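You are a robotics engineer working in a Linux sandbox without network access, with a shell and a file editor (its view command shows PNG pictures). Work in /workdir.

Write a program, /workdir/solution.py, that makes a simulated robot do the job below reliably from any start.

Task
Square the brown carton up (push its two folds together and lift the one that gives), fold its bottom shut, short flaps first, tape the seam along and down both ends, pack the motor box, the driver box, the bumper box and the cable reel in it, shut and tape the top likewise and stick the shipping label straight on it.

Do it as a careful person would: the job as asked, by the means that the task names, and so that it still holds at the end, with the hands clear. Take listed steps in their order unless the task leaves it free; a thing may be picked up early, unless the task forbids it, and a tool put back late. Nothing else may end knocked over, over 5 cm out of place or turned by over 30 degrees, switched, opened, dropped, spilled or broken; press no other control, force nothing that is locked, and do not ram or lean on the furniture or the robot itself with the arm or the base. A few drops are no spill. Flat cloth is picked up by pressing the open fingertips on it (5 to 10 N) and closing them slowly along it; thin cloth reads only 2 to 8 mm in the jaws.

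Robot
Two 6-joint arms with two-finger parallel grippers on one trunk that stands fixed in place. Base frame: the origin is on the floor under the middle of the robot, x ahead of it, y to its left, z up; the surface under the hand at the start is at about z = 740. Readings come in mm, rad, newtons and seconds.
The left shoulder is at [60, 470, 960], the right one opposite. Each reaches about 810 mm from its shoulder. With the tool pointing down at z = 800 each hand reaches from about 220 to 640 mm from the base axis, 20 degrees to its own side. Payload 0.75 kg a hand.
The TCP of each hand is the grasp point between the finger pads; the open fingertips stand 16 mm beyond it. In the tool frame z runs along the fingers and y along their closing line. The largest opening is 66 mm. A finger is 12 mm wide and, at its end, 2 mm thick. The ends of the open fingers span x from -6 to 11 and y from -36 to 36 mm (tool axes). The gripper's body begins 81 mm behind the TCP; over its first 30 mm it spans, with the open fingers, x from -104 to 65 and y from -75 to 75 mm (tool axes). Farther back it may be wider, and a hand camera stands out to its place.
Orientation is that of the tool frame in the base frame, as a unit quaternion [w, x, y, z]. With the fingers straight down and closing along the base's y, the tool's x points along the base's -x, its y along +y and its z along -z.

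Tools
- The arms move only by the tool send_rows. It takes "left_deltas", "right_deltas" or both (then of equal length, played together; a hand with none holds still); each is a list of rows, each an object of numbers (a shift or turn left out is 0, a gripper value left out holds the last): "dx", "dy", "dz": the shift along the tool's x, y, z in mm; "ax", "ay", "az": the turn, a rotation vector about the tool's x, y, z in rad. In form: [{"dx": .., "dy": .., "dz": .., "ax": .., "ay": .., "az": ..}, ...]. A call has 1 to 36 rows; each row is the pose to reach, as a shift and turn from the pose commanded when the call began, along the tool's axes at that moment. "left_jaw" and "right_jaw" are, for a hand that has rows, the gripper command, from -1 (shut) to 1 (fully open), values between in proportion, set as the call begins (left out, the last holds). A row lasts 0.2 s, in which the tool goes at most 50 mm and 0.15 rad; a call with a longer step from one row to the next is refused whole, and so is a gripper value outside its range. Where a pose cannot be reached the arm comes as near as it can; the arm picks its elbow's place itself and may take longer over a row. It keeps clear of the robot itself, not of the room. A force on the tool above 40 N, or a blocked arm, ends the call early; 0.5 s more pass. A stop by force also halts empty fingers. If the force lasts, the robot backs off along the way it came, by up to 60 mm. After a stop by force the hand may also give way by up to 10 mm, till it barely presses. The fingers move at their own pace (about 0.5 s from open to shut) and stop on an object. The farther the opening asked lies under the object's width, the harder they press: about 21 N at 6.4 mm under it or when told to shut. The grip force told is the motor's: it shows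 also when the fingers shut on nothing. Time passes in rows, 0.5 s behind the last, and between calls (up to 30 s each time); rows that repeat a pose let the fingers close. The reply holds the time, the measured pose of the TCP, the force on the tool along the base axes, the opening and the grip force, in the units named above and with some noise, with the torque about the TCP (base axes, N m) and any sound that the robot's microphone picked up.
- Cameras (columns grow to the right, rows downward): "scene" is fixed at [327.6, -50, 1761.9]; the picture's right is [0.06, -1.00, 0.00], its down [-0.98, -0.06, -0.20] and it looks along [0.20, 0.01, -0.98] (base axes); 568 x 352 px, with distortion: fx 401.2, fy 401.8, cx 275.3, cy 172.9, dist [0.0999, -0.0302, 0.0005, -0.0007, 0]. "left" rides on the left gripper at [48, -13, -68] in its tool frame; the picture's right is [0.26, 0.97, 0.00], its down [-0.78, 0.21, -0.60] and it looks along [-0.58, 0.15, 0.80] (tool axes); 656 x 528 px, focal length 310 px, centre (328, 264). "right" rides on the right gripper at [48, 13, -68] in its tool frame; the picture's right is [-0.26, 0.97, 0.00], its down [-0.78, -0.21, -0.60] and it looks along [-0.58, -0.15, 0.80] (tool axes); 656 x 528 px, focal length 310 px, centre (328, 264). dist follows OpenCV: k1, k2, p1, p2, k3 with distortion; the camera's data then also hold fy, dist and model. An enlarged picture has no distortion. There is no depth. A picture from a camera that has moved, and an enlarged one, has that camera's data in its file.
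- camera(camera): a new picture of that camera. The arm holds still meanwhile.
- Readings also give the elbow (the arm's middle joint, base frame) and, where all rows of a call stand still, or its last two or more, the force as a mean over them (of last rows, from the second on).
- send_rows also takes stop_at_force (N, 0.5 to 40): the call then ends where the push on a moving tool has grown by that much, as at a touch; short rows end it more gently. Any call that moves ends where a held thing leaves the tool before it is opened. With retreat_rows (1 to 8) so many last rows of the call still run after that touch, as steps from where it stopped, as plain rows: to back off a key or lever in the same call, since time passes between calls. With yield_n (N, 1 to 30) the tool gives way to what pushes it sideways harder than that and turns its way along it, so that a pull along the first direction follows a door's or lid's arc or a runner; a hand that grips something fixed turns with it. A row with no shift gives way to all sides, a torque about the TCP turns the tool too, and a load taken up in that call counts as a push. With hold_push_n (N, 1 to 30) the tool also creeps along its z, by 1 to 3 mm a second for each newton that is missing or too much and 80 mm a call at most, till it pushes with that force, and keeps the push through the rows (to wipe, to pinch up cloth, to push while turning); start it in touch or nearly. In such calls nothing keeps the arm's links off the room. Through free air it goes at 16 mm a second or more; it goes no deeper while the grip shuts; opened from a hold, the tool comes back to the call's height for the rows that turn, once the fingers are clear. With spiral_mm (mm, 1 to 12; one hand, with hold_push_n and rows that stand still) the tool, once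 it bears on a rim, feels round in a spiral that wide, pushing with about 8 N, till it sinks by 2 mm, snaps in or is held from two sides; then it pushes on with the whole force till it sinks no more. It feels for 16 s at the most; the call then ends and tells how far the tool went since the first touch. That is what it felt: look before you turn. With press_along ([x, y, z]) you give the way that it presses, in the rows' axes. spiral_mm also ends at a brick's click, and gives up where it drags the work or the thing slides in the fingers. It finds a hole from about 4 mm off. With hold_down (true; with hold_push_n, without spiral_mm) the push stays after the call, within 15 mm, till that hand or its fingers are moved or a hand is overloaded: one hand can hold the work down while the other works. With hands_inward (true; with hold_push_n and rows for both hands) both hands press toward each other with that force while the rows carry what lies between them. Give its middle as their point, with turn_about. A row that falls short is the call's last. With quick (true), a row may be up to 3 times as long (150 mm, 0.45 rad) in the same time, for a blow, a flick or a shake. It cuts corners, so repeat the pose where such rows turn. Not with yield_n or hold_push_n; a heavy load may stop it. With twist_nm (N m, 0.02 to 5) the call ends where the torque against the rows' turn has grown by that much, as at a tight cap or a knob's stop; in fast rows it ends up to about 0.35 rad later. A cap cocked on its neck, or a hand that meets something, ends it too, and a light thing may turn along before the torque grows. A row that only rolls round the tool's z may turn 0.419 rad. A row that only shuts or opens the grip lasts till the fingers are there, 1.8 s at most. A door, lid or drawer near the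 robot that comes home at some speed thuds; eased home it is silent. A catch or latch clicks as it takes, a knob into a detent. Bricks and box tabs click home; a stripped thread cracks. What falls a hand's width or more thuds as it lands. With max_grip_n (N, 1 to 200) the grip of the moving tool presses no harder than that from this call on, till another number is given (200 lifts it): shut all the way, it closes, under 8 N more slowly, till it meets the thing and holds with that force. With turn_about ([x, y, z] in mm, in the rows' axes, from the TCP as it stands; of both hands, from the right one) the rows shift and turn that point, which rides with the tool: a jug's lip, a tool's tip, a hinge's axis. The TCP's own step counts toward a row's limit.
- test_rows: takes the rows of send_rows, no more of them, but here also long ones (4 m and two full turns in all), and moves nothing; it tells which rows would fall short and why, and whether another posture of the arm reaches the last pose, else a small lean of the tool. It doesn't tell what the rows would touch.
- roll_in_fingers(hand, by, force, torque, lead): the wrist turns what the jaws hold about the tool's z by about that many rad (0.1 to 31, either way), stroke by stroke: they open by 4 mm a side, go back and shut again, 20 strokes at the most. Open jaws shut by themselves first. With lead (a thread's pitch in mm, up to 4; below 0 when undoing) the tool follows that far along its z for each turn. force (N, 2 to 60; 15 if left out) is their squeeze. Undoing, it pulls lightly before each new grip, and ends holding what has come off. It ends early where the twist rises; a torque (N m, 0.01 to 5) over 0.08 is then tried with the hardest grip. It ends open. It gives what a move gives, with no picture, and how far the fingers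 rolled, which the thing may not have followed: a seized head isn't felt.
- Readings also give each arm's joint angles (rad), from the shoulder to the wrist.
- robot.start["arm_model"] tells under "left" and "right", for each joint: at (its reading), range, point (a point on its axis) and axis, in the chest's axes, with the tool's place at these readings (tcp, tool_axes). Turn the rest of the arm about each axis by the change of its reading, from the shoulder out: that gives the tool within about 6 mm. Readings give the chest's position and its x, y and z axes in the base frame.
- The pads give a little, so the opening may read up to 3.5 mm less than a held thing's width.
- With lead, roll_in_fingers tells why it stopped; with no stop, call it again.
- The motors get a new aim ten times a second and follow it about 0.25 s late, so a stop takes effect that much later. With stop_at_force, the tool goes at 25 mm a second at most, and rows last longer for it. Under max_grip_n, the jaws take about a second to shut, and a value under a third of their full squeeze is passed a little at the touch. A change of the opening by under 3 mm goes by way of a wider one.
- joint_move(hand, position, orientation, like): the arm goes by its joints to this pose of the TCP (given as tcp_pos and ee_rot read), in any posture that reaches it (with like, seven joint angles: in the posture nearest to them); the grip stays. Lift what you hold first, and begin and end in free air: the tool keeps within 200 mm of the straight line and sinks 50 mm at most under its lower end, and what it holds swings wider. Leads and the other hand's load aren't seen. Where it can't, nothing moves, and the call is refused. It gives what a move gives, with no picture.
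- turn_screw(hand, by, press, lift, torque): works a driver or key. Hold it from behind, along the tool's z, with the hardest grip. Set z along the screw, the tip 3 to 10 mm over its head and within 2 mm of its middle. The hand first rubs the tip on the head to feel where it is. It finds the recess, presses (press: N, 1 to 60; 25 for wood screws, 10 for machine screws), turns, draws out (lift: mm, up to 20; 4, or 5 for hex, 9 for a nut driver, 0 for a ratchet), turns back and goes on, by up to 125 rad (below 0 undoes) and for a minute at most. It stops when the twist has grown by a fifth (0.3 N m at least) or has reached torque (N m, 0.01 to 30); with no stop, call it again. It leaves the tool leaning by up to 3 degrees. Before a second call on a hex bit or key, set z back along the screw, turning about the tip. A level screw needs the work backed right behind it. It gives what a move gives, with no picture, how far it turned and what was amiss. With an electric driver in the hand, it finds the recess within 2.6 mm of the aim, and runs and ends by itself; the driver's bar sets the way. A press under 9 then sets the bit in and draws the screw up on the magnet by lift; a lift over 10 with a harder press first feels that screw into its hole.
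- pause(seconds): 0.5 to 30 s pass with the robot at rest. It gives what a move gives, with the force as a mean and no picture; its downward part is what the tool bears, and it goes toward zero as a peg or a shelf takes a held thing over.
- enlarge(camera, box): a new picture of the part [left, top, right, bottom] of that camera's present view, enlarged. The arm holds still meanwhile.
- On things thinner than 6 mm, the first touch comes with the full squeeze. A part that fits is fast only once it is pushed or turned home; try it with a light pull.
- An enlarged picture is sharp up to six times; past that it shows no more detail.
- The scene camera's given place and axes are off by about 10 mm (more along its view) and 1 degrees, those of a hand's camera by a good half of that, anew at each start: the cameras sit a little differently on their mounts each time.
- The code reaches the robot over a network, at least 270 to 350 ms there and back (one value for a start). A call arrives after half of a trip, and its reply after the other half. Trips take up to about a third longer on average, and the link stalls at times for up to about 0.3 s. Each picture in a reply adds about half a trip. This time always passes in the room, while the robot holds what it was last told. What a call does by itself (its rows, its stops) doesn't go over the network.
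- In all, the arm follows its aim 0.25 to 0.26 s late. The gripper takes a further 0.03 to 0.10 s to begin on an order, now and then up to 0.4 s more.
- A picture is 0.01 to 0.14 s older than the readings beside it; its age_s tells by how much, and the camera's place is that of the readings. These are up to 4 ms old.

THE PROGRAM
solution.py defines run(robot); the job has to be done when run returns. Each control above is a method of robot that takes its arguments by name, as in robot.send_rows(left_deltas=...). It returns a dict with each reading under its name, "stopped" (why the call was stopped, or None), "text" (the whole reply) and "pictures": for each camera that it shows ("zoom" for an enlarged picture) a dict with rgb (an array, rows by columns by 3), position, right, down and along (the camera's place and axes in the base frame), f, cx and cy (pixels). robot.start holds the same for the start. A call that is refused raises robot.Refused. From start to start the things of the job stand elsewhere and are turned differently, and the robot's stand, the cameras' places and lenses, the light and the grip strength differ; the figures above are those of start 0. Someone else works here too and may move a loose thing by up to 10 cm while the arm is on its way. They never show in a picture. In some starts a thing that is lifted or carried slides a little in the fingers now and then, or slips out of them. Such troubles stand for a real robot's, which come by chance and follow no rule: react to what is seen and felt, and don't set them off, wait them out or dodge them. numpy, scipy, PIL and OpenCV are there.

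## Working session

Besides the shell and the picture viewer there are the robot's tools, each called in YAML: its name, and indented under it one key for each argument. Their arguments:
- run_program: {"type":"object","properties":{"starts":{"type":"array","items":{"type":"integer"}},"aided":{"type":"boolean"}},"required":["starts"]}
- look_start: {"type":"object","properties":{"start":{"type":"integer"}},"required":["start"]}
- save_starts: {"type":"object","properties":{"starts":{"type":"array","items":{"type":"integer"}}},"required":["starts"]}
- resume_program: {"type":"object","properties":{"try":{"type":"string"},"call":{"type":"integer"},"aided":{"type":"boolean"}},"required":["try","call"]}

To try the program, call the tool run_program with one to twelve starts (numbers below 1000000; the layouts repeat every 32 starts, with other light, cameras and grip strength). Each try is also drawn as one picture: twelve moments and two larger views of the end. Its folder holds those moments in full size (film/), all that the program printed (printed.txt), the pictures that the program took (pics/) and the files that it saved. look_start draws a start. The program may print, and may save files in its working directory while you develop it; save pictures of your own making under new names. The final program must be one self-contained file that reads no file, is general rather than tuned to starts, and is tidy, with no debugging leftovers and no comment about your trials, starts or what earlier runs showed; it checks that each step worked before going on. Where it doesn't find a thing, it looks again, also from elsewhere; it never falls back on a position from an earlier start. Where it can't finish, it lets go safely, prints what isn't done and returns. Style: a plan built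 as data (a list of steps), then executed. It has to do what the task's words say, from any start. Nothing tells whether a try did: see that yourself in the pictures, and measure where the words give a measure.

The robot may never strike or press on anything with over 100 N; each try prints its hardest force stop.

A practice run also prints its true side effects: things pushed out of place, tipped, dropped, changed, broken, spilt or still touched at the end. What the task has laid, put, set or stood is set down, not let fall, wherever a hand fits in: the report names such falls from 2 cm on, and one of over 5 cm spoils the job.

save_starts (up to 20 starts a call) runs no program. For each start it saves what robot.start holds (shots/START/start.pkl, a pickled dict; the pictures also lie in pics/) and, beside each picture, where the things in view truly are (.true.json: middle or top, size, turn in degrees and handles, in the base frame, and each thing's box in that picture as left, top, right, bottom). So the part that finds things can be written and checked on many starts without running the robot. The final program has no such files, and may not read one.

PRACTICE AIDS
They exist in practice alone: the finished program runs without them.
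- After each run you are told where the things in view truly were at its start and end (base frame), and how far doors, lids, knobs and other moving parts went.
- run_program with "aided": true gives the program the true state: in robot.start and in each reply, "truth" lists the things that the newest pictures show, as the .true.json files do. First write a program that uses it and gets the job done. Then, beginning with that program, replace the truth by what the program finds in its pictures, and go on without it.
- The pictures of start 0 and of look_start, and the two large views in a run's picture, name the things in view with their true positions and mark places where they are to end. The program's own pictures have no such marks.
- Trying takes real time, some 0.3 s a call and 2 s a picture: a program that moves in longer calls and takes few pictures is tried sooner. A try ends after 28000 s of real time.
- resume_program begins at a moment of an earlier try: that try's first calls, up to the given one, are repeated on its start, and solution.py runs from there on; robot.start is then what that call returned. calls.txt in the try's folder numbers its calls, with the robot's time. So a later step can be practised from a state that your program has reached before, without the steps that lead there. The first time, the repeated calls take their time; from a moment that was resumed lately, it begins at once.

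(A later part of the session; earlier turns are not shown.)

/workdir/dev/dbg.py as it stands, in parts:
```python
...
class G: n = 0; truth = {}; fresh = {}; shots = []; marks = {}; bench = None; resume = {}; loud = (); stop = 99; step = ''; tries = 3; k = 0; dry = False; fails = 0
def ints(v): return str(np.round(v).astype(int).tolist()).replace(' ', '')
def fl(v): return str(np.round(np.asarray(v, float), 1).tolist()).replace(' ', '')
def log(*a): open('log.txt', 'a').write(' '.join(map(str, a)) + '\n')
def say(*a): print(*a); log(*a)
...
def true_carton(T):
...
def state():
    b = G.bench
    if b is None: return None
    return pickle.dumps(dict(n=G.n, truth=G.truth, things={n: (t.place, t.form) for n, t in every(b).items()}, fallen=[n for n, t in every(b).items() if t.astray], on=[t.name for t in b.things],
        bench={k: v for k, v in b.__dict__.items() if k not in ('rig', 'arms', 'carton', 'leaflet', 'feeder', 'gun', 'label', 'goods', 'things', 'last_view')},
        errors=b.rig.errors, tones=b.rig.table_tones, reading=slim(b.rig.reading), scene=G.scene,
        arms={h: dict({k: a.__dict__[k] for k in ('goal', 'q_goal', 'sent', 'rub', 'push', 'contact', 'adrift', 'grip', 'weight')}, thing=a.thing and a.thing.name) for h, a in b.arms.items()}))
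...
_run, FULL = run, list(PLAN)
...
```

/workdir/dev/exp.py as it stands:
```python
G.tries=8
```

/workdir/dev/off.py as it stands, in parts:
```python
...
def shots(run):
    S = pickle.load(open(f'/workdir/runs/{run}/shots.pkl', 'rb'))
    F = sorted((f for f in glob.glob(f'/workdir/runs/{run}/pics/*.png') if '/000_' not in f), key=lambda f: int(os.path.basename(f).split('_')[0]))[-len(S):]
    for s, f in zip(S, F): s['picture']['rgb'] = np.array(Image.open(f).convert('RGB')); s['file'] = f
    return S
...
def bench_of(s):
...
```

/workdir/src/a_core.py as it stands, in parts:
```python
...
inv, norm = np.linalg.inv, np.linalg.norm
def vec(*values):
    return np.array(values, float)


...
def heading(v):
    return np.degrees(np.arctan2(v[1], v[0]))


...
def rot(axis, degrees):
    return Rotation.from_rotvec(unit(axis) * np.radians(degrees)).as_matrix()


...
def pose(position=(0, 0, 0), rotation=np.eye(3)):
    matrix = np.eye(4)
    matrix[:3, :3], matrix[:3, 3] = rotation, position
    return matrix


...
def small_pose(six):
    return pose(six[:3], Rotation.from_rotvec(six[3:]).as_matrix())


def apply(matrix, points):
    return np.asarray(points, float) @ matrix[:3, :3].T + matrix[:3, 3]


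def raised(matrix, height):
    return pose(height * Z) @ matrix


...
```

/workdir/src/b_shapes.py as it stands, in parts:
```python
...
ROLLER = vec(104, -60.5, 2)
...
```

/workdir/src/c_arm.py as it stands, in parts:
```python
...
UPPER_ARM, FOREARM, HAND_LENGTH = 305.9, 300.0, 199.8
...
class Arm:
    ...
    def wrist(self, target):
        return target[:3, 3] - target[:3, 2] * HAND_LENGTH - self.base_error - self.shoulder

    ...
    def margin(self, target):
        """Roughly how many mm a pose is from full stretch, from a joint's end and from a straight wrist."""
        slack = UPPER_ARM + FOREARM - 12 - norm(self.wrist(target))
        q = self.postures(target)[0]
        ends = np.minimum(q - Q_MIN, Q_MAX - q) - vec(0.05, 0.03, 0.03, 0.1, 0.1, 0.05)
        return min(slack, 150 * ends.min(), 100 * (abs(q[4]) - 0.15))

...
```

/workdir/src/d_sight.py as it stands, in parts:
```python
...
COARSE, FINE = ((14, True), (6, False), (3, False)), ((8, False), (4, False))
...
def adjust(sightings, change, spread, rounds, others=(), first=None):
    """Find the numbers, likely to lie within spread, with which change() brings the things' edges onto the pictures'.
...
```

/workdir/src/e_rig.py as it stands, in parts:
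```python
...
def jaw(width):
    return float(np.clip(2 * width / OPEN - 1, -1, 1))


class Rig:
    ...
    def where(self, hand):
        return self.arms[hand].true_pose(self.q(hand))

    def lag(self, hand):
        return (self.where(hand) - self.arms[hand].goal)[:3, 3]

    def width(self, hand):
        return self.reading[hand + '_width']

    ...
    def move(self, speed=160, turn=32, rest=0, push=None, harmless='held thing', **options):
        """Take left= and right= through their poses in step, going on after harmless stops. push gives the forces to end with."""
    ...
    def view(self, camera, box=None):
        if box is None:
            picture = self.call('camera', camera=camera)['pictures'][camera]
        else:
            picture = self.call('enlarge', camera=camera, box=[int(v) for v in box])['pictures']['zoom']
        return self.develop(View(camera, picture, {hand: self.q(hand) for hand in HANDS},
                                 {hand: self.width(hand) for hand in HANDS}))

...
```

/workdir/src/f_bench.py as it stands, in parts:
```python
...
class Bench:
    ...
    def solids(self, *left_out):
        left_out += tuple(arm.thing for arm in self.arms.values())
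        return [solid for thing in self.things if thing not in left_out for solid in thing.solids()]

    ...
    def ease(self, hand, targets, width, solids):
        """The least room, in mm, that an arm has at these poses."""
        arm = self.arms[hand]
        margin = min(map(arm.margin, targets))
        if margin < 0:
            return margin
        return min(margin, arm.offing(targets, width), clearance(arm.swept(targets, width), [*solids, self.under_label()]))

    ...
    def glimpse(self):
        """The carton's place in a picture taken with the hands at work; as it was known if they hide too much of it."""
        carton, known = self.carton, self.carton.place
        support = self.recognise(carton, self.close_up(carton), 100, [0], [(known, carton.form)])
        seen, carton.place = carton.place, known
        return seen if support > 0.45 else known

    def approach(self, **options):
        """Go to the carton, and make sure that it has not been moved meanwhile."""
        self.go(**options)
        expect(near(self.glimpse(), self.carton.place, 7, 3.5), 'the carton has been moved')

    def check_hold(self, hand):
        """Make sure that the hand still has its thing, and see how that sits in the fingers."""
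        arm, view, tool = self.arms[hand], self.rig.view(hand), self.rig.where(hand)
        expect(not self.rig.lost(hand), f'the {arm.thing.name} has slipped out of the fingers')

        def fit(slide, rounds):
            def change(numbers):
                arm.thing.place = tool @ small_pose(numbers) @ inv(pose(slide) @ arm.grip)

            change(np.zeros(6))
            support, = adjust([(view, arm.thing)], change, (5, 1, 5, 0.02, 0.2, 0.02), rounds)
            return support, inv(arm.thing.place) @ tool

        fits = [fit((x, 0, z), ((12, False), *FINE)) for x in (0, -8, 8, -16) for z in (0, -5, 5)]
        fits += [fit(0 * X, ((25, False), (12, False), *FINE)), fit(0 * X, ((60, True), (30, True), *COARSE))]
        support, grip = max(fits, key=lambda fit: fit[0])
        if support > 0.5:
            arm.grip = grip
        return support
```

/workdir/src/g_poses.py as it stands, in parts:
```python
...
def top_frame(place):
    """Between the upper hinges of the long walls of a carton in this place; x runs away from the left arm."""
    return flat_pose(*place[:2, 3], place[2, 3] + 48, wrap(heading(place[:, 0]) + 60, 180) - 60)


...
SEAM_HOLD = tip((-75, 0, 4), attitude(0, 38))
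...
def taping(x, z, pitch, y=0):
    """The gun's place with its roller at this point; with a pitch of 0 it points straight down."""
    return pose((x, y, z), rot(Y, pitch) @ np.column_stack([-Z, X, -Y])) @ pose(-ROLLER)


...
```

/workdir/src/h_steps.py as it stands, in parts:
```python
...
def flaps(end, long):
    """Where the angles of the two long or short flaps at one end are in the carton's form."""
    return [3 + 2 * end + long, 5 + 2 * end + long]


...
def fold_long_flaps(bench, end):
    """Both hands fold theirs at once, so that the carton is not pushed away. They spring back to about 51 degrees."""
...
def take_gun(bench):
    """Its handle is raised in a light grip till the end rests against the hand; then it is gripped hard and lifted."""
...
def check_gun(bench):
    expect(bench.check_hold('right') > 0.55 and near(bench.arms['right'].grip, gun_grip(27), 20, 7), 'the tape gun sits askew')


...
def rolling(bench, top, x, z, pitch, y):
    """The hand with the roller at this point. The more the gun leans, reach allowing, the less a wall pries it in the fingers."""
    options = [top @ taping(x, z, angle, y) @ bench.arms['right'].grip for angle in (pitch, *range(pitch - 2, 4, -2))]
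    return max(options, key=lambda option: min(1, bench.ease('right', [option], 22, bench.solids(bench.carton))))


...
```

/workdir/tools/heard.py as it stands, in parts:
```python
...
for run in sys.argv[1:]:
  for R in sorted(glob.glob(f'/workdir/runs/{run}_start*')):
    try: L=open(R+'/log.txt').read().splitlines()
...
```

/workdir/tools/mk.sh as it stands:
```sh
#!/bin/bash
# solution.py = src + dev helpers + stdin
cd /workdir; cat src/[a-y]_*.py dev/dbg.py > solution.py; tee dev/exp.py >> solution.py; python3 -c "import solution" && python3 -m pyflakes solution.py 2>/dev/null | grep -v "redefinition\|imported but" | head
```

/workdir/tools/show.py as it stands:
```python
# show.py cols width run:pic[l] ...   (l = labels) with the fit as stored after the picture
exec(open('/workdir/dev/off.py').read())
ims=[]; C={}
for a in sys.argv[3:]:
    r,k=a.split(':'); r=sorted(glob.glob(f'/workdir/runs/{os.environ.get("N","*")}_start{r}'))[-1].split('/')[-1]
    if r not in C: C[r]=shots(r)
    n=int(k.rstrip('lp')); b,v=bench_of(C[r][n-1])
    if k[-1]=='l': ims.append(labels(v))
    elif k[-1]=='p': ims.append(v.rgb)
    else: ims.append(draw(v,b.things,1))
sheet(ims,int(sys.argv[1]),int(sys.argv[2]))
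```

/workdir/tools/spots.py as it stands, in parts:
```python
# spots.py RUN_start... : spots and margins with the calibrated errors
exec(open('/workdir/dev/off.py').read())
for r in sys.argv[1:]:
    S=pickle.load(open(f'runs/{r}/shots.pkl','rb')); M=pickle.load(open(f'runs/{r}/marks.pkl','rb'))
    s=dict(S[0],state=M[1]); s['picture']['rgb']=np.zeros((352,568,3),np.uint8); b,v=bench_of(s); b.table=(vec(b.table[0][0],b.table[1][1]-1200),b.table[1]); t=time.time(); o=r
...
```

```bash
cd /workdir && grep "^==" runs/083_start70/log.txt | sed -n 8,10p; tools/mk.sh <<'E'
G.resume={70:'083'}; G.tries=1; G.stop=9
def probe(b, top, tag):
    rig, arm = b.rig, b.arms['right']; view, tool = rig.view('right'), rig.where('right'); g = b.gun
    def change(n): g.place = tool @ inv(arm.grip) @ pose(arm.grip[:3,3]) @ small_pose(n) @ pose(-arm.grip[:3,3]); G.v = n
    change(np.zeros(6)); s, = adjust([(view, g)], change, (3,3,3,.1,.1,.1), ((25,False),(12,False),*FINE))
    F = top[:3,:3].T @ vec(*rig.reading['right_ft_force'])
    say(tag, 'read', fl(apply(inv(top) @ tool @ inv(arm.grip), ROLLER)), 'seen', fl(apply(inv(top) @ g.place, ROLLER)), f'{s:.2f}', 'rot', fl(np.degrees(G.v[3:])), 'w%.1f' % rig.width('right'), 'L', fl(top[:3,:3].T @ rig.lag('left')), 'F', ints(F), G.heard)
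def exp(b):
    rig, carton, arm = b.rig, b.carton, b.arms['right']; end = -1
    fold_long_flaps(b, end); take_gun(b)
    top, hold = top_frame(carton.place), SEAM_HOLD
    b.approach(left=raised(top @ hold, 70), right=top @ taping(140, 45, 6, -70) @ arm.grip, left_jaw=1)
    rig.move(left=raised(top @ hold, 36), speed=45)
    rig.move(left=raised(top @ hold, 16), speed=25, push=dict(left=-9 * Z))
    rig.move(left=top @ hold, left_jaw=jaw(44), speed=20, push=dict(left=-15 * Z))
    carton.form[flaps(end, True) + flaps(end, False)] = 90
    carton.place = b.glimpse(); check_gun(b)
    top, arm.contact = top_frame(carton.place), apply(inv(arm.grip), ROLLER)
    G.marks[9] = state(); say('held at call', G.n)
    def go(x, z, p, r, y, f, n=1, speed=30):
        T = top @ pose((x, y, z), rot(X, r)) @ taping(0, 0, p) @ arm.grip
        rig.move(right=[T] * n, left=top @ hold, speed=speed, push=dict(right=top[:3,:3] @ (-f,0,0), left=top[:3,:3] @ (f*.6,0,-14))); G.heard = rig.reading.get('heard')
        return arm.margin(T)
    go(142, 0, 6, 0, -30, 0, speed=60)
    for p, r in ((10, 0), (30, 7)):
        m = go(136, -45, p, r, -30, 0); probe(b, top, f'p{p} free m{m:.0f}')
        for f in (4, 6, 8):
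            go(126, -45, p, r, -30, f, 4); probe(b, top, f'f{f} low')
            go(126, -10, p, r, -30, f, speed=20); probe(b, top, f'f{f} high')
            go(140, -10, p, r, -30, 0, 4); go(140, -45, p, r, -30, 0); probe(b, top, 'off')
FULL[8]=('exp',exp)
E
```

```text
== 7 fold the long bottom flaps call 177 t=458
== 8 tape the bottom call 190 t=494
== 8 tape the bottom call 241 t=645
```

resume_program:
  try: "083_start70"
  call: 190
  aided: true

```text
start 70: the program ran to its end; ended at 614 s after 65 calls; force stops 0; side effects: spares carton back bottom is still touched; spares carton front bottom is still touched; spares gun is still touched; spares gun does not stay where it was left; picture: runs/084_start70/film.png
truly, at the start (base frame, mm): brown carton middle [392.0, -237.0, 742.0], turned -98.0 degrees; motor box middle [355.0, -3.0, 759.0], turned 9.0 degrees; brown carton inside top [350.0, -231.0, 818.0], turned -98.0 degrees; driver box middle [383.0, 123.0, 751.0], turned -131.0 degrees; bumper box middle [607.0, -77.0, 756.0], turned -29.0 degrees; cable reel middle [438.0, -67.0, 757.0], turned 155.0 degrees; shipping label middle [499.0, 78.0, 815.0], turned -87.0 degrees; brown carton back wall middle [372.0, -385.0, 751.0], turned to 178.0 degrees (shut 90.0, open 0.0); brown carton left wall middle [397.0, -202.0, 748.0], turned to 2.0 degrees (shut 90.0, open 0.0); brown carton back top flap middle [458.0, -397.0, 751.0], turned to 0.0 degrees (shut 90.0, open 0.0); brown carton front top flap middle [477.0, -248.0, 742.0], turned to 0.0 degrees (shut 90.0, open 0.0); brown carton left top flap middle [478.0, -213.0, 748.0], turned to 0.0 degrees (shut 90.0, open 0.0); brown carton back bottom flap middle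 [287.0, -374.0, 751.0], turned to 0.0 degrees (shut 90.0, open 0.0); brown carton front bottom flap middle [306.0, -225.0, 742.0], turned to 0.0 degrees (shut 90.0, open 0.0); brown carton left bottom flap middle [315.0, -191.0, 748.0], turned to 0.0 degrees (shut 90.0, open 0.0); label feeder middle [525.0, 79.0, 777.0], turned -87.0 degrees
truly, at the end (base frame, mm): brown carton middle [504.0, -67.0, 864.0], turned 142.0 degrees; motor box middle [406.0, 243.0, 759.0], turned -35.0 degrees; brown carton inside top [456.0, -128.0, 906.0], turned 142.0 degrees; driver box middle [305.0, 244.0, 751.0], turned 91.0 degrees; bumper box middle [588.0, 225.0, 756.0], turned -26.0 degrees; cable reel middle [505.0, 242.0, 757.0], turned 129.0 degrees; shipping label middle [499.0, 78.0, 815.0], turned -87.0 degrees; brown carton right bottom flap middle [395.0, -82.0, 908.0], turned to 90.0 degrees (shut 90.0, open 0.0); brown carton right wall middle [366.0, -57.0, 864.0], turned to 87.4 degrees (shut 90.0, open 0.0); red tape gun middle [631.0, -322.0, 949.0], turned 137.0 degrees; brown carton back bottom flap middle [428.0, -154.0, 912.0], turned to 90.3 degrees (shut 90.0, open 0.0); brown carton front bottom flap middle [480.0, -97.0, 912.0], turned to 90.3 degrees (shut 90.0, open 0.0); brown carton back wall middle [404.0, -184.0, 864.0], turned to 92.6 degrees (shut 90.0, open 0.0); brown carton right top flap middle [366.0, -57.0, 781.0], turned to -0.0 degrees (shut 90.0, open 0.0); brown carton left bottom flap middle [513.0, -170.0, 908.0], turned to 90.1 degrees (shut 90.0, open 0.0); brown carton back top flap middle [404.0, -184.0, 778.0], turned to 0.7 degrees (shut 90.0, open 0.0)
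truly, parts that move: brown carton back wall turns from 90 (shut) to 0 (open) degrees: 178 at the start, 45 to 178 on the way, 92.6 at the end; brown carton left wall turns from 90 (shut) to 0 (open) degrees: 2 at the start, 2 to 135 on the way, 87.4 at the end; brown carton back top flap turns from 90 (shut) to 0 (open) degrees: 0 at the start, -0.4 to 4.8 on the way, 0.7 at the end; brown carton front top flap turns from 90 (shut) to 0 (open) degrees: 0 at the start, -3.6 to 1.5 on the way, -0.8 at the end; brown carton left top flap turns from 90 (shut) to 0 (open) degrees: 0 at the start, 0 to 0 on the way, -0 at the end; brown carton back bottom flap turns from 90 (shut) to 0 (open) degrees: 0 at the start, -2.6 to 90.3 on the way, 90.3 at the end; brown carton front bottom flap turns from 90 (shut) to 0 (open) degrees: 0 at the start, -0.1 to 90.3 on the way, 90.3 at the end; brown carton left bottom flap turns from 90 (shut) to 0 (open) degrees: 0 at the start, 0 to 150.6 on the way, 90.1 at the end
```

```bash
cd /workdir && grep "read\|held at\|FAIL\|HOLD\|Error\|STOP" runs/084_start70/log.txt | cut -c1-190
```

```text
   HOLD [-10.3,0.0,-4.5] 4.0deg tape gun [460,-641,870] ERR [-11.9,-2.4,-10.6] yaw 0 tilt 44
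   HOLD [0.1,0.0,-0.3] 0.1deg tape gun [583,-301,1054] ERR [-1.8,5.0,-0.6] yaw 41 tilt 91
held at call 208
p10 free m59 read [135.9,-29.5,-48.6] seen [134.2,-28.6,-47.2] 0.70 rot [0.1,0.2,-1.1] w21.9 L [-4.4,-3.3,1.0] F [0,1,0] None
f4 low read [119.2,-30.8,-44.1] seen [122.2,-30.9,-44.4] 0.69 rot [0.1,-0.0,0.3] w21.9 L [-4.2,-2.7,2.0] F [9,5,-3] None
f4 high read [117.1,-31.0,-7.6] seen [121.3,-30.7,-8.6] 0.69 rot [0.1,0.1,0.8] w22.2 L [-4.0,-1.6,0.5] F [1,-3,-8] None
off read [141.3,-30.6,-53.7] seen [143.0,-30.3,-54.3] 0.69 rot [0.4,-0.0,0.2] w21.9 L [-3.8,-1.2,1.4] F [6,5,-2] None
f6 low read [111.0,-31.6,-43.2] seen [114.6,-31.4,-40.2] 0.62 rot [-2.2,1.9,0.9] w22.8 L [-4.1,-1.7,1.2] F [11,7,-3] None
f6 high read [107.1,-31.9,-5.7] seen [120.8,-31.5,-11.2] 0.59 rot [0.2,0.2,3.9] w23.1 L [-4.1,-1.7,1.2] F [1,-3,-8] None
off read [141.4,-31.0,-53.4] seen [142.6,-30.5,-55.6] 0.66 rot [0.3,0.1,0.1] w21.9 L [-3.7,-1.5,2.0] F [4,5,-1] None
f8 low read [102.2,-31.4,-43.0] seen [112.8,-35.2,-44.0] 0.60 rot [-4.7,1.2,3.0] w23.7 L [-3.9,-1.4,1.9] F [12,7,-2] None
f8 high read [98.0,-31.5,-8.1] seen [116.7,4.4,-19.4] 0.37 rot [4.8,10.1,4.4] w24.0 L [-4.1,-1.1,0.4] F [3,-2,-8] None
off read [140.0,-31.4,-51.1] seen [146.8,-36.9,-57.8] 0.72 rot [-3.3,-0.9,1.8] w22.2 L [-4.3,-1.7,0.7] F [6,5,-2] None
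p30 free m31 read [137.0,-30.0,-48.0] seen [142.1,-35.8,-55.3] 0.61 rot [0.2,-1.8,2.0] w22.2 L [-3.9,-1.8,1.0] F [-9,-6,-6] None
f4 low read [117.6,-30.1,-43.8] seen [118.2,-42.1,-42.8] 0.52 rot [-3.4,-2.2,-0.6] w22.5 L [-3.8,-1.2,1.4] F [12,6,-5] None
f4 high read [114.6,-32.0,-9.0] seen [118.1,-45.5,-10.1] 0.49 rot [-3.2,-2.8,0.6] w22.8 L [-3.8,-1.3,1.3] F [4,0,-8] None
off read [138.9,-30.9,-50.9] seen [146.7,-59.1,-56.8] 0.45 rot [-0.1,-9.2,2.1] w22.5 L [-3.8,-1.1,0.7] F [2,1,-1] None
f6 low read [110.1,-32.2,-41.9] seen [115.1,-48.0,-41.9] 0.45 rot [-2.5,-3.4,0.6] w23.1 L [-3.9,-1.7,1.8] F [14,7,-4] None
f6 high read [107.7,-33.6,-6.2] seen [115.6,-47.8,-10.4] 0.47 rot [-4.3,-2.5,2.2] w23.4 L [-4.0,-1.9,1.7] F [5,0,-8] None
off read [140.2,-33.2,-58.4] seen [148.9,-54.6,-67.9] 0.46 rot [0.6,-7.6,2.9] w22.8 L [-4.1,-1.4,0.7] F [7,5,-3] None
f8 low read [105.7,-33.1,-38.5] seen [109.9,-58.0,-31.8] 0.44 rot [-2.3,-5.4,-0.9] w24.0 L [-4.1,-1.4,0.7] F [5,0,-6] None
f8 high read [102.6,-35.1,-4.0] seen [106.9,-48.9,-1.4] 0.29 rot [2.2,-3.6,-0.0] w24.3 L [-3.9,-1.4,0.6] F [5,0,-8] None
off read [141.1,-32.3,-49.3] seen [150.9,-77.1,-52.6] 0.48 rot [-4.8,-12.9,1.1] w23.1 L [-4.0,-0.9,1.2] F [2,0,-1] None
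```

```bash
cd /workdir; python - <<'E'
exec(open('/workdir/dev/off.py').read())
for r in ('083_start70','083_start34','083_start40','083_start42','083_start48','080_start128','080_start29','081_start125','083_start101'):
    S=pickle.load(open(f'runs/{r}/shots.pkl','rb')); C=[s for s in S if s['by'].startswith('check_hold') and s['camera']=='right' and s['reading']['right_tcp_pos'][2]>1030]
    for s in (C[0],C[-1]):
        s['picture']['rgb']=np.zeros((528,656,3),np.uint8); b,v=bench_of(s); arm=b.arms['right']; top=top_frame(b.carton.place); o=r[9:]+f' z{top[2,3]:.0f} h{heading(top[:,0]):.0f}'
        for roll,yaw in ((0,0),(7,0),(12,0),(0,-8),(7,-8)):
            f=lambda x,z,p:top@pose((x,5,z),rot(Z,yaw)@rot(X,roll))@taping(0,0,p)@arm.grip
            o+=f' r{roll}y{yaw}'+str([int(UPPER_ARM+FOREARM-12-norm(arm.wrist(f(126,-7,p)))) for p in (10,34)]).replace(' ','')
        T=top@taping(126,-50,34,5)@arm.grip
        print(o,'wrist',np.int32(top[:3,:3].T@arm.wrist(T)),'ease',[int(b.ease('right',[T],22,t.solids())) for t in (b.leaflet,b.feeder)])
E
```

```text
70 z912 h-38 r0y0[24,-28] r7y0[58,-4] r12y0[82,11] r0y-8[42,3] r7y-8[79,29] wrist [441 389 159] ease [-15, -15]
70 z912 h-41 r0y0[19,-27] r7y0[54,-2] r12y0[79,15] r0y-8[36,4] r7y-8[75,32] wrist [413 418 158] ease [-15, -15]
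34 z912 h-34 r0y0[17,-43] r7y0[48,-21] r12y0[71,-6] r0y-8[35,-12] r7y-8[70,12] wrist [484 359 162] ease [-30, -30]
34 z912 h-34 r0y0[14,-45] r7y0[45,-23] r12y0[67,-8] r0y-8[32,-14] r7y-8[67,10] wrist [483 366 156] ease [-32, -32]
40 z912 h-38 r0y0[12,-35] r7y0[48,-10] r12y0[72,6] r0y-8[30,-3] r7y-8[69,24] wrist [426 417 157] ease [-23, -23]
40 z838 h-41 r0y0[57,0] r7y0[92,25] r12y0[117,41] r0y-8[76,34] r7y-8[114,61] wrist [407 412  82] ease [8, 8]
42 z912 h-39 r0y0[17,-28] r7y0[53,-3] r12y0[78,13] r0y-8[35,3] r7y-8[73,31] wrist [415 416 160] ease [-16, -16]
42 z838 h-43 r0y0[62,9] r7y0[99,34] r12y0[124,50] r0y-8[81,43] r7y-8[120,70] wrist [391 413  86] ease [17, 17]
48 z912 h-36 r0y0[15,-37] r7y0[49,-12] r12y0[73,3] r0y-8[33,-5] r7y-8[70,21] wrist [444 397 163] ease [-24, -24]
48 z838 h-38 r0y0[58,-1] r7y0[93,22] r12y0[117,37] r0y-8[77,30] r7y-8[114,57] wrist [423 397  88] ease [6, 6]
128 z912 h-37 r0y0[2,-49] r7y0[37,-24] r12y0[61,-7] r0y-8[20,-17] r7y-8[57,9] wrist [444 418 159] ease [-36, -36]
128 z838 h-44 r0y0[65,13] r7y0[102,39] r12y0[127,56] r0y-8[83,47] r7y-8[122,75] wrist [379 420  83] ease [21, 21]
29 z912 h-37 r0y0[11,-41] r7y0[45,-16] r12y0[69,0] r0y-8[28,-9] r7y-8[66,17] wrist [444 404 161] ease [-28, -28]
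29 z838 h-39 r0y0[54,-6] r7y0[88,17] r12y0[112,32] r0y-8[72,26] r7y-8[110,52] wrist [426 402  86] ease [1, 1]
125 z912 h-37 r0y0[12,-38] r7y0[47,-14] r12y0[71,2] r0y-8[30,-7] r7y-8[68,19] wrist [442 402 164] ease [-26, -26]
125 z838 h-40 r0y0[56,0] r7y0[92,24] r12y0[116,40] r0y-8[75,32] r7y-8[113,59] wrist [409 409  88] ease [7, 7]
101 z912 h-41 r0y0[40,-6] r7y0[75,18] r12y0[100,35] r0y-8[57,25] r7y-8[95,52] wrist [405 393 160] ease [6, 6]
101 z838 h-44 r0y0[88,33] r7y0[123,57] r12y0[148,73] r0y-8[106,66] r7y-8[144,93] wrist [384 387  85] ease [10, 41]
```

```bash
cd /workdir && tools/mk.sh <<'E'
G.resume={70:'084'}; G.tries=1; G.stop=10
def exp(b):
    rig, carton, arm = b.rig, b.carton, b.arms['right']; top, hold = top_frame(carton.place), SEAM_HOLD
    def go(x, z, p, f, n=1, speed=20, d=0):
        T = rolling(b, top, x, z, p, 4)
        rig.move(right=[T] * n, left=top @ hold, speed=speed, push=dict(right=top[:3,:3] @ (-f,0,-d), left=top[:3,:3] @ (f*.5,0,-14)))
        say((x, z), 'read', fl(apply(inv(top) @ rig.where('right'), arm.contact)), 'tcp', fl(top[:3,:3].T @ rig.lag('right')), 'w', rig.width('right'), rig.reading.get('heard'))
    go(142, 0, 22, 0, speed=60); go(136, -50, 34, 0, speed=60); go(126, -50, 34, 6, 4, 15)
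    for z in range(-45, 16, 5): go(126, z, 34, 6)
    go(110, 30, 15, 0); b.rig.view('right')
FULL[9]=('exp',exp)
E
```

```text
(no output)
```

resume_program:
  try: "084_start70"
  call: 208
  aided: true

```text
start 70: the program ran to its end; ended at 566 s after 18 calls; force stops 0; side effects: spares carton back bottom is still touched; spares carton front bottom is still touched; spares gun is still touched; picture: runs/085_start70/film.png
truly, at the start (base frame, mm): brown carton middle [392.0, -237.0, 742.0], turned -98.0 degrees; motor box middle [355.0, -3.0, 759.0], turned 9.0 degrees; brown carton inside top [350.0, -231.0, 818.0], turned -98.0 degrees; driver box middle [383.0, 123.0, 751.0], turned -131.0 degrees; bumper box middle [607.0, -77.0, 756.0], turned -29.0 degrees; cable reel middle [438.0, -67.0, 757.0], turned 155.0 degrees; shipping label middle [499.0, 78.0, 815.0], turned -87.0 degrees; brown carton back wall middle [372.0, -385.0, 751.0], turned to 178.0 degrees (shut 90.0, open 0.0); brown carton left wall middle [397.0, -202.0, 748.0], turned to 2.0 degrees (shut 90.0, open 0.0); brown carton back top flap middle [458.0, -397.0, 751.0], turned to 0.0 degrees (shut 90.0, open 0.0); brown carton front top flap middle [477.0, -248.0, 742.0], turned to 0.0 degrees (shut 90.0, open 0.0); brown carton left top flap middle [478.0, -213.0, 748.0], turned to 0.0 degrees (shut 90.0, open 0.0); brown carton back bottom flap middle [287.0, -374.0, 751.0], turned to 0.0 degrees (shut 90.0, open 0.0); brown carton front bottom flap middle [306.0, -225.0, 742.0], turned to 0.0 degrees (shut 90.0, open 0.0); brown carton left bottom flap middle [315.0, -191.0, 748.0], turned to 0.0 degrees (shut 90.0, open 0.0); label feeder middle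 [525.0, 79.0, 777.0], turned -87.0 degrees
truly, at the end (base frame, mm): motor box middle [406.0, 243.0, 759.0], turned -35.0 degrees; brown carton inside top [456.0, -128.0, 906.0], turned 142.0 degrees; driver box middle [305.0, 244.0, 751.0], turned 91.0 degrees; bumper box middle [588.0, 225.0, 756.0], turned -26.0 degrees; cable reel middle [505.0, 242.0, 757.0], turned 129.0 degrees; shipping label middle [499.0, 78.0, 815.0], turned -87.0 degrees; brown carton right bottom flap middle [394.0, -82.0, 908.0], turned to 90.0 degrees (shut 90.0, open 0.0); brown carton right wall middle [365.0, -57.0, 864.0], turned to 87.4 degrees (shut 90.0, open 0.0); red tape gun middle [616.0, -235.0, 1060.0], turned 127.0 degrees; brown carton back bottom flap middle [427.0, -154.0, 912.0], turned to 90.3 degrees (shut 90.0, open 0.0); brown carton front bottom flap middle [480.0, -97.0, 912.0], turned to 90.3 degrees (shut 90.0, open 0.0); brown carton back wall middle [404.0, -185.0, 864.0], turned to 92.6 degrees (shut 90.0, open 0.0); brown carton right top flap middle [365.0, -57.0, 781.0], turned to -0.0 degrees (shut 90.0, open 0.0); brown carton left bottom flap middle [513.0, -170.0, 908.0], turned to 90.1 degrees (shut 90.0, open 0.0); brown carton back top flap middle [404.0, -184.0, 778.0], turned to 0.8 degrees (shut 90.0, open 0.0); label feeder middle [525.0, 79.0, 777.0], turned -87.0 degrees
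truly, parts that move: brown carton back wall turns from 90 (shut) to 0 (open) degrees: 178 at the start, 92.6 to 178 on the way, 92.6 at the end; brown carton left wall turns from 90 (shut) to 0 (open) degrees: 2 at the start, 2 to 87.4 on the way, 87.4 at the end; brown carton back top flap turns from 90 (shut) to 0 (open) degrees: 0 at the start, 0 to 2.1 on the way, 0.8 at the end; brown carton front top flap turns from 90 (shut) to 0 (open) degrees: 0 at the start, -0.8 to 0.8 on the way, 0.8 at the end; brown carton left top flap turns from 90 (shut) to 0 (open) degrees: 0 at the start, 0 to 0 on the way, 0 at the end; brown carton back bottom flap turns from 90 (shut) to 0 (open) degrees: 0 at the start, 0 to 90.3 on the way, 90.3 at the end; brown carton front bottom flap turns from 90 (shut) to 0 (open) degrees: 0 at the start, 0 to 90.3 on the way, 90.3 at the end; brown carton left bottom flap turns from 90 (shut) to 0 (open) degrees: 0 at the start, 0 to 90.1 on the way, 90.1 at the end
```

```bash
cd /workdir && grep "read\|held at\|FAIL\|HOLD\|Error\|STOP" runs/085_start70/log.txt | cut -c1-190
```

```text
(142, 0) read [143.1,4.1,-1.1] tcp [0.9,0.6,-1.0] w 21.9 None
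(136, -50) read [138.5,4.2,-52.3] tcp [1.2,1.0,-1.5] w 21.9 None
(126, -50) read [114.4,-2.5,-55.9] tcp [-3.2,-1.9,-12.9] w 22.8 None
(126, -45) read [113.6,-0.5,-46.6] tcp [-3.7,-1.2,-8.7] w 22.8 None
(126, -40) read [111.5,1.1,-39.6] tcp [-7.0,0.8,-5.4] w 23.1 None
(126, -35) read [111.2,2.2,-26.4] tcp [-9.3,1.0,4.5] w 23.1 None
(126, -30) read [110.9,2.5,-27.8] tcp [-8.2,1.9,-3.0] w 23.1 None
(126, -25) read [110.1,2.1,-24.1] tcp [-8.4,2.2,-4.5] w 23.1 None
(126, -20) read [111.0,2.9,-15.3] tcp [-8.4,1.6,0.1] w 23.1 None
(126, -15) read [109.8,1.7,-13.4] tcp [-7.9,1.2,-3.8] w 23.1 None
(126, -10) read [109.1,1.2,-9.9] tcp [-9.1,1.1,-5.0] w 23.1 None
(126, -5) read [109.0,2.6,-4.3] tcp [-8.9,2.4,-4.3] w 23.1 None
(126, 0) read [109.1,2.8,0.2] tcp [-9.2,2.0,-4.4] w 23.1 None
(126, 5) read [109.1,3.8,4.4] tcp [-9.0,2.6,-5.3] w 23.1 None
(126, 10) read [108.6,3.3,11.6] tcp [-8.5,2.3,-3.3] w 23.1 None
(126, 15) read [104.4,5.2,20.7] tcp [-13.0,4.0,1.3] w 23.1 None
(110, 30) read [108.9,5.1,31.4] tcp [-1.6,1.8,1.6] w 21.9 None
```

```bash
cd /workdir && grep HEARD runs/085_start70/log.txt; cat > tools/gunres.py <<'E'
# gunres.py RUN... : true roller place minus believed, in the top frame, relative to the carton's own error
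exec(open('/workdir/dev/off.py').read())
for run in sys.argv[1:]:
  for R in sorted(glob.glob(f'runs/{run}_start*')):
    S=pickle.load(open(R+'/shots.pkl','rb')); o=R[5:].replace('_start',':'); L=None
    for k,s in enumerate(S[:-1]):
        T={t['name']:t for t in s['truth'] or []}; t=T.get('red tape gun')
        if not(t and s['by'].startswith('check_hold') and s['camera']=='right' and s['reading']['right_tcp_pos'][2]>1030): continue
        s['picture']['rgb']=np.zeros((528,656,3),np.uint8); b,v=bench_of(s); top=top_frame(b.carton.place)
        H=[l for l in open(R+'/log.txt').read().split(f'PIC {k+1} ')[1].splitlines() if 'HOLD' in l][0]
        K=true_carton({t['name']:t for t in S[k-1]['truth']})[0]; tt=top_frame(K) if K is not None else top
        g=b.gun.place; c=apply(inv(tt),t['centre'])-apply(inv(top)@g,(-36.5,-9.5,0)); h=apply(inv(tt),t['handles'][0])-apply(inv(top)@g,(-124,-26,0))
        o+=f" | c{np.int32(c.round())} h{np.int32(h.round())} grip{np.int32(b.arms['right'].grip[:3,3].round())} {np.degrees(np.arccos(-b.arms['right'].grip[2,2])):.0f}".replace('  ',' ').replace('[ ','[')
    print(o[:190])
E
python tools/gunres.py 083; N=084 python tools/show.py 2 656 70:7 70:12
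```

```text
083:101 | c[0 -1 0] h[2 -2 6] grip[-78 -26 -5] 51 | c[-1 -2 0] h[1 -2 6] grip[-79 -26 -6] 50
083:102 | c[1 -2 -1] h[0 -3 6] grip[-85 -26 -9] 49 | c[0 0 1] h[1 -1 6] grip[-83 -26 -8] 49
083:130 | c[0 -2 0] h[2 -2 5] grip[-77 -26 -4] 52
083:168 | c[2 -3 -1] h[4 -4 5] grip[-78 -26 -5] 51 | c[1 -3 -2] h[3 -2 5] grip[-78 -26 -7] 50
083:20 | c[2 -2 -1] h[5 -2 5] grip[-79 -24 -4] 52 | c[1 -2 -1] h[2 -3 6] grip[-80 -26 -5] 51
083:31 | c[2 -2 0] h[3 -2 6] grip[-77 -26 -5] 51 | c[1 -2 -2] h[3 -2 4] grip[-78 -26 -5] 51
083:34 | c[-1 5 -3] h[1 0 3] grip[-77 -26 -3] 52 | c[0 2 -3] h[3 -1 3] grip[-76 -25 -5] 51
083:40 | c[3 -2 -1] h[5 -2 5] grip[-79 -25 -5] 51 | c[2 -2 0] h[4 -2 6] grip[-80 -25 -6] 50
083:42 | c[1 0 -1] h[3 0 5] grip[-80 -26 -6] 50 | c[2 -1 -2] h[5 -1 5] grip[-80 -25 -4] 51
083:48 | c[3 -1 0] h[4 -1 6] grip[-78 -26 -6] 51 | c[2 -1 0] h[3 -3 6] grip[-77 -26 -5] 51
083:70 | c[1 -1 0] h[2 -2 6] grip[-84 -26 -10] 48 | c[0 -1 -1] h[1 -1 5] grip[-79 -26 -7] 50 | c[1 -1 0] h[1 -2 5] grip[-84 -26 -8] 49 | c[1 -1 0] h[1 -2 6] grip[-79 -26 -7] 50
083:96 | c[0 2 0] h[2 2 6] grip[-76 -25 -4] 52 | c[0 -1 1] h[2 -2 7] grip[-78 -25 -5] 51
```

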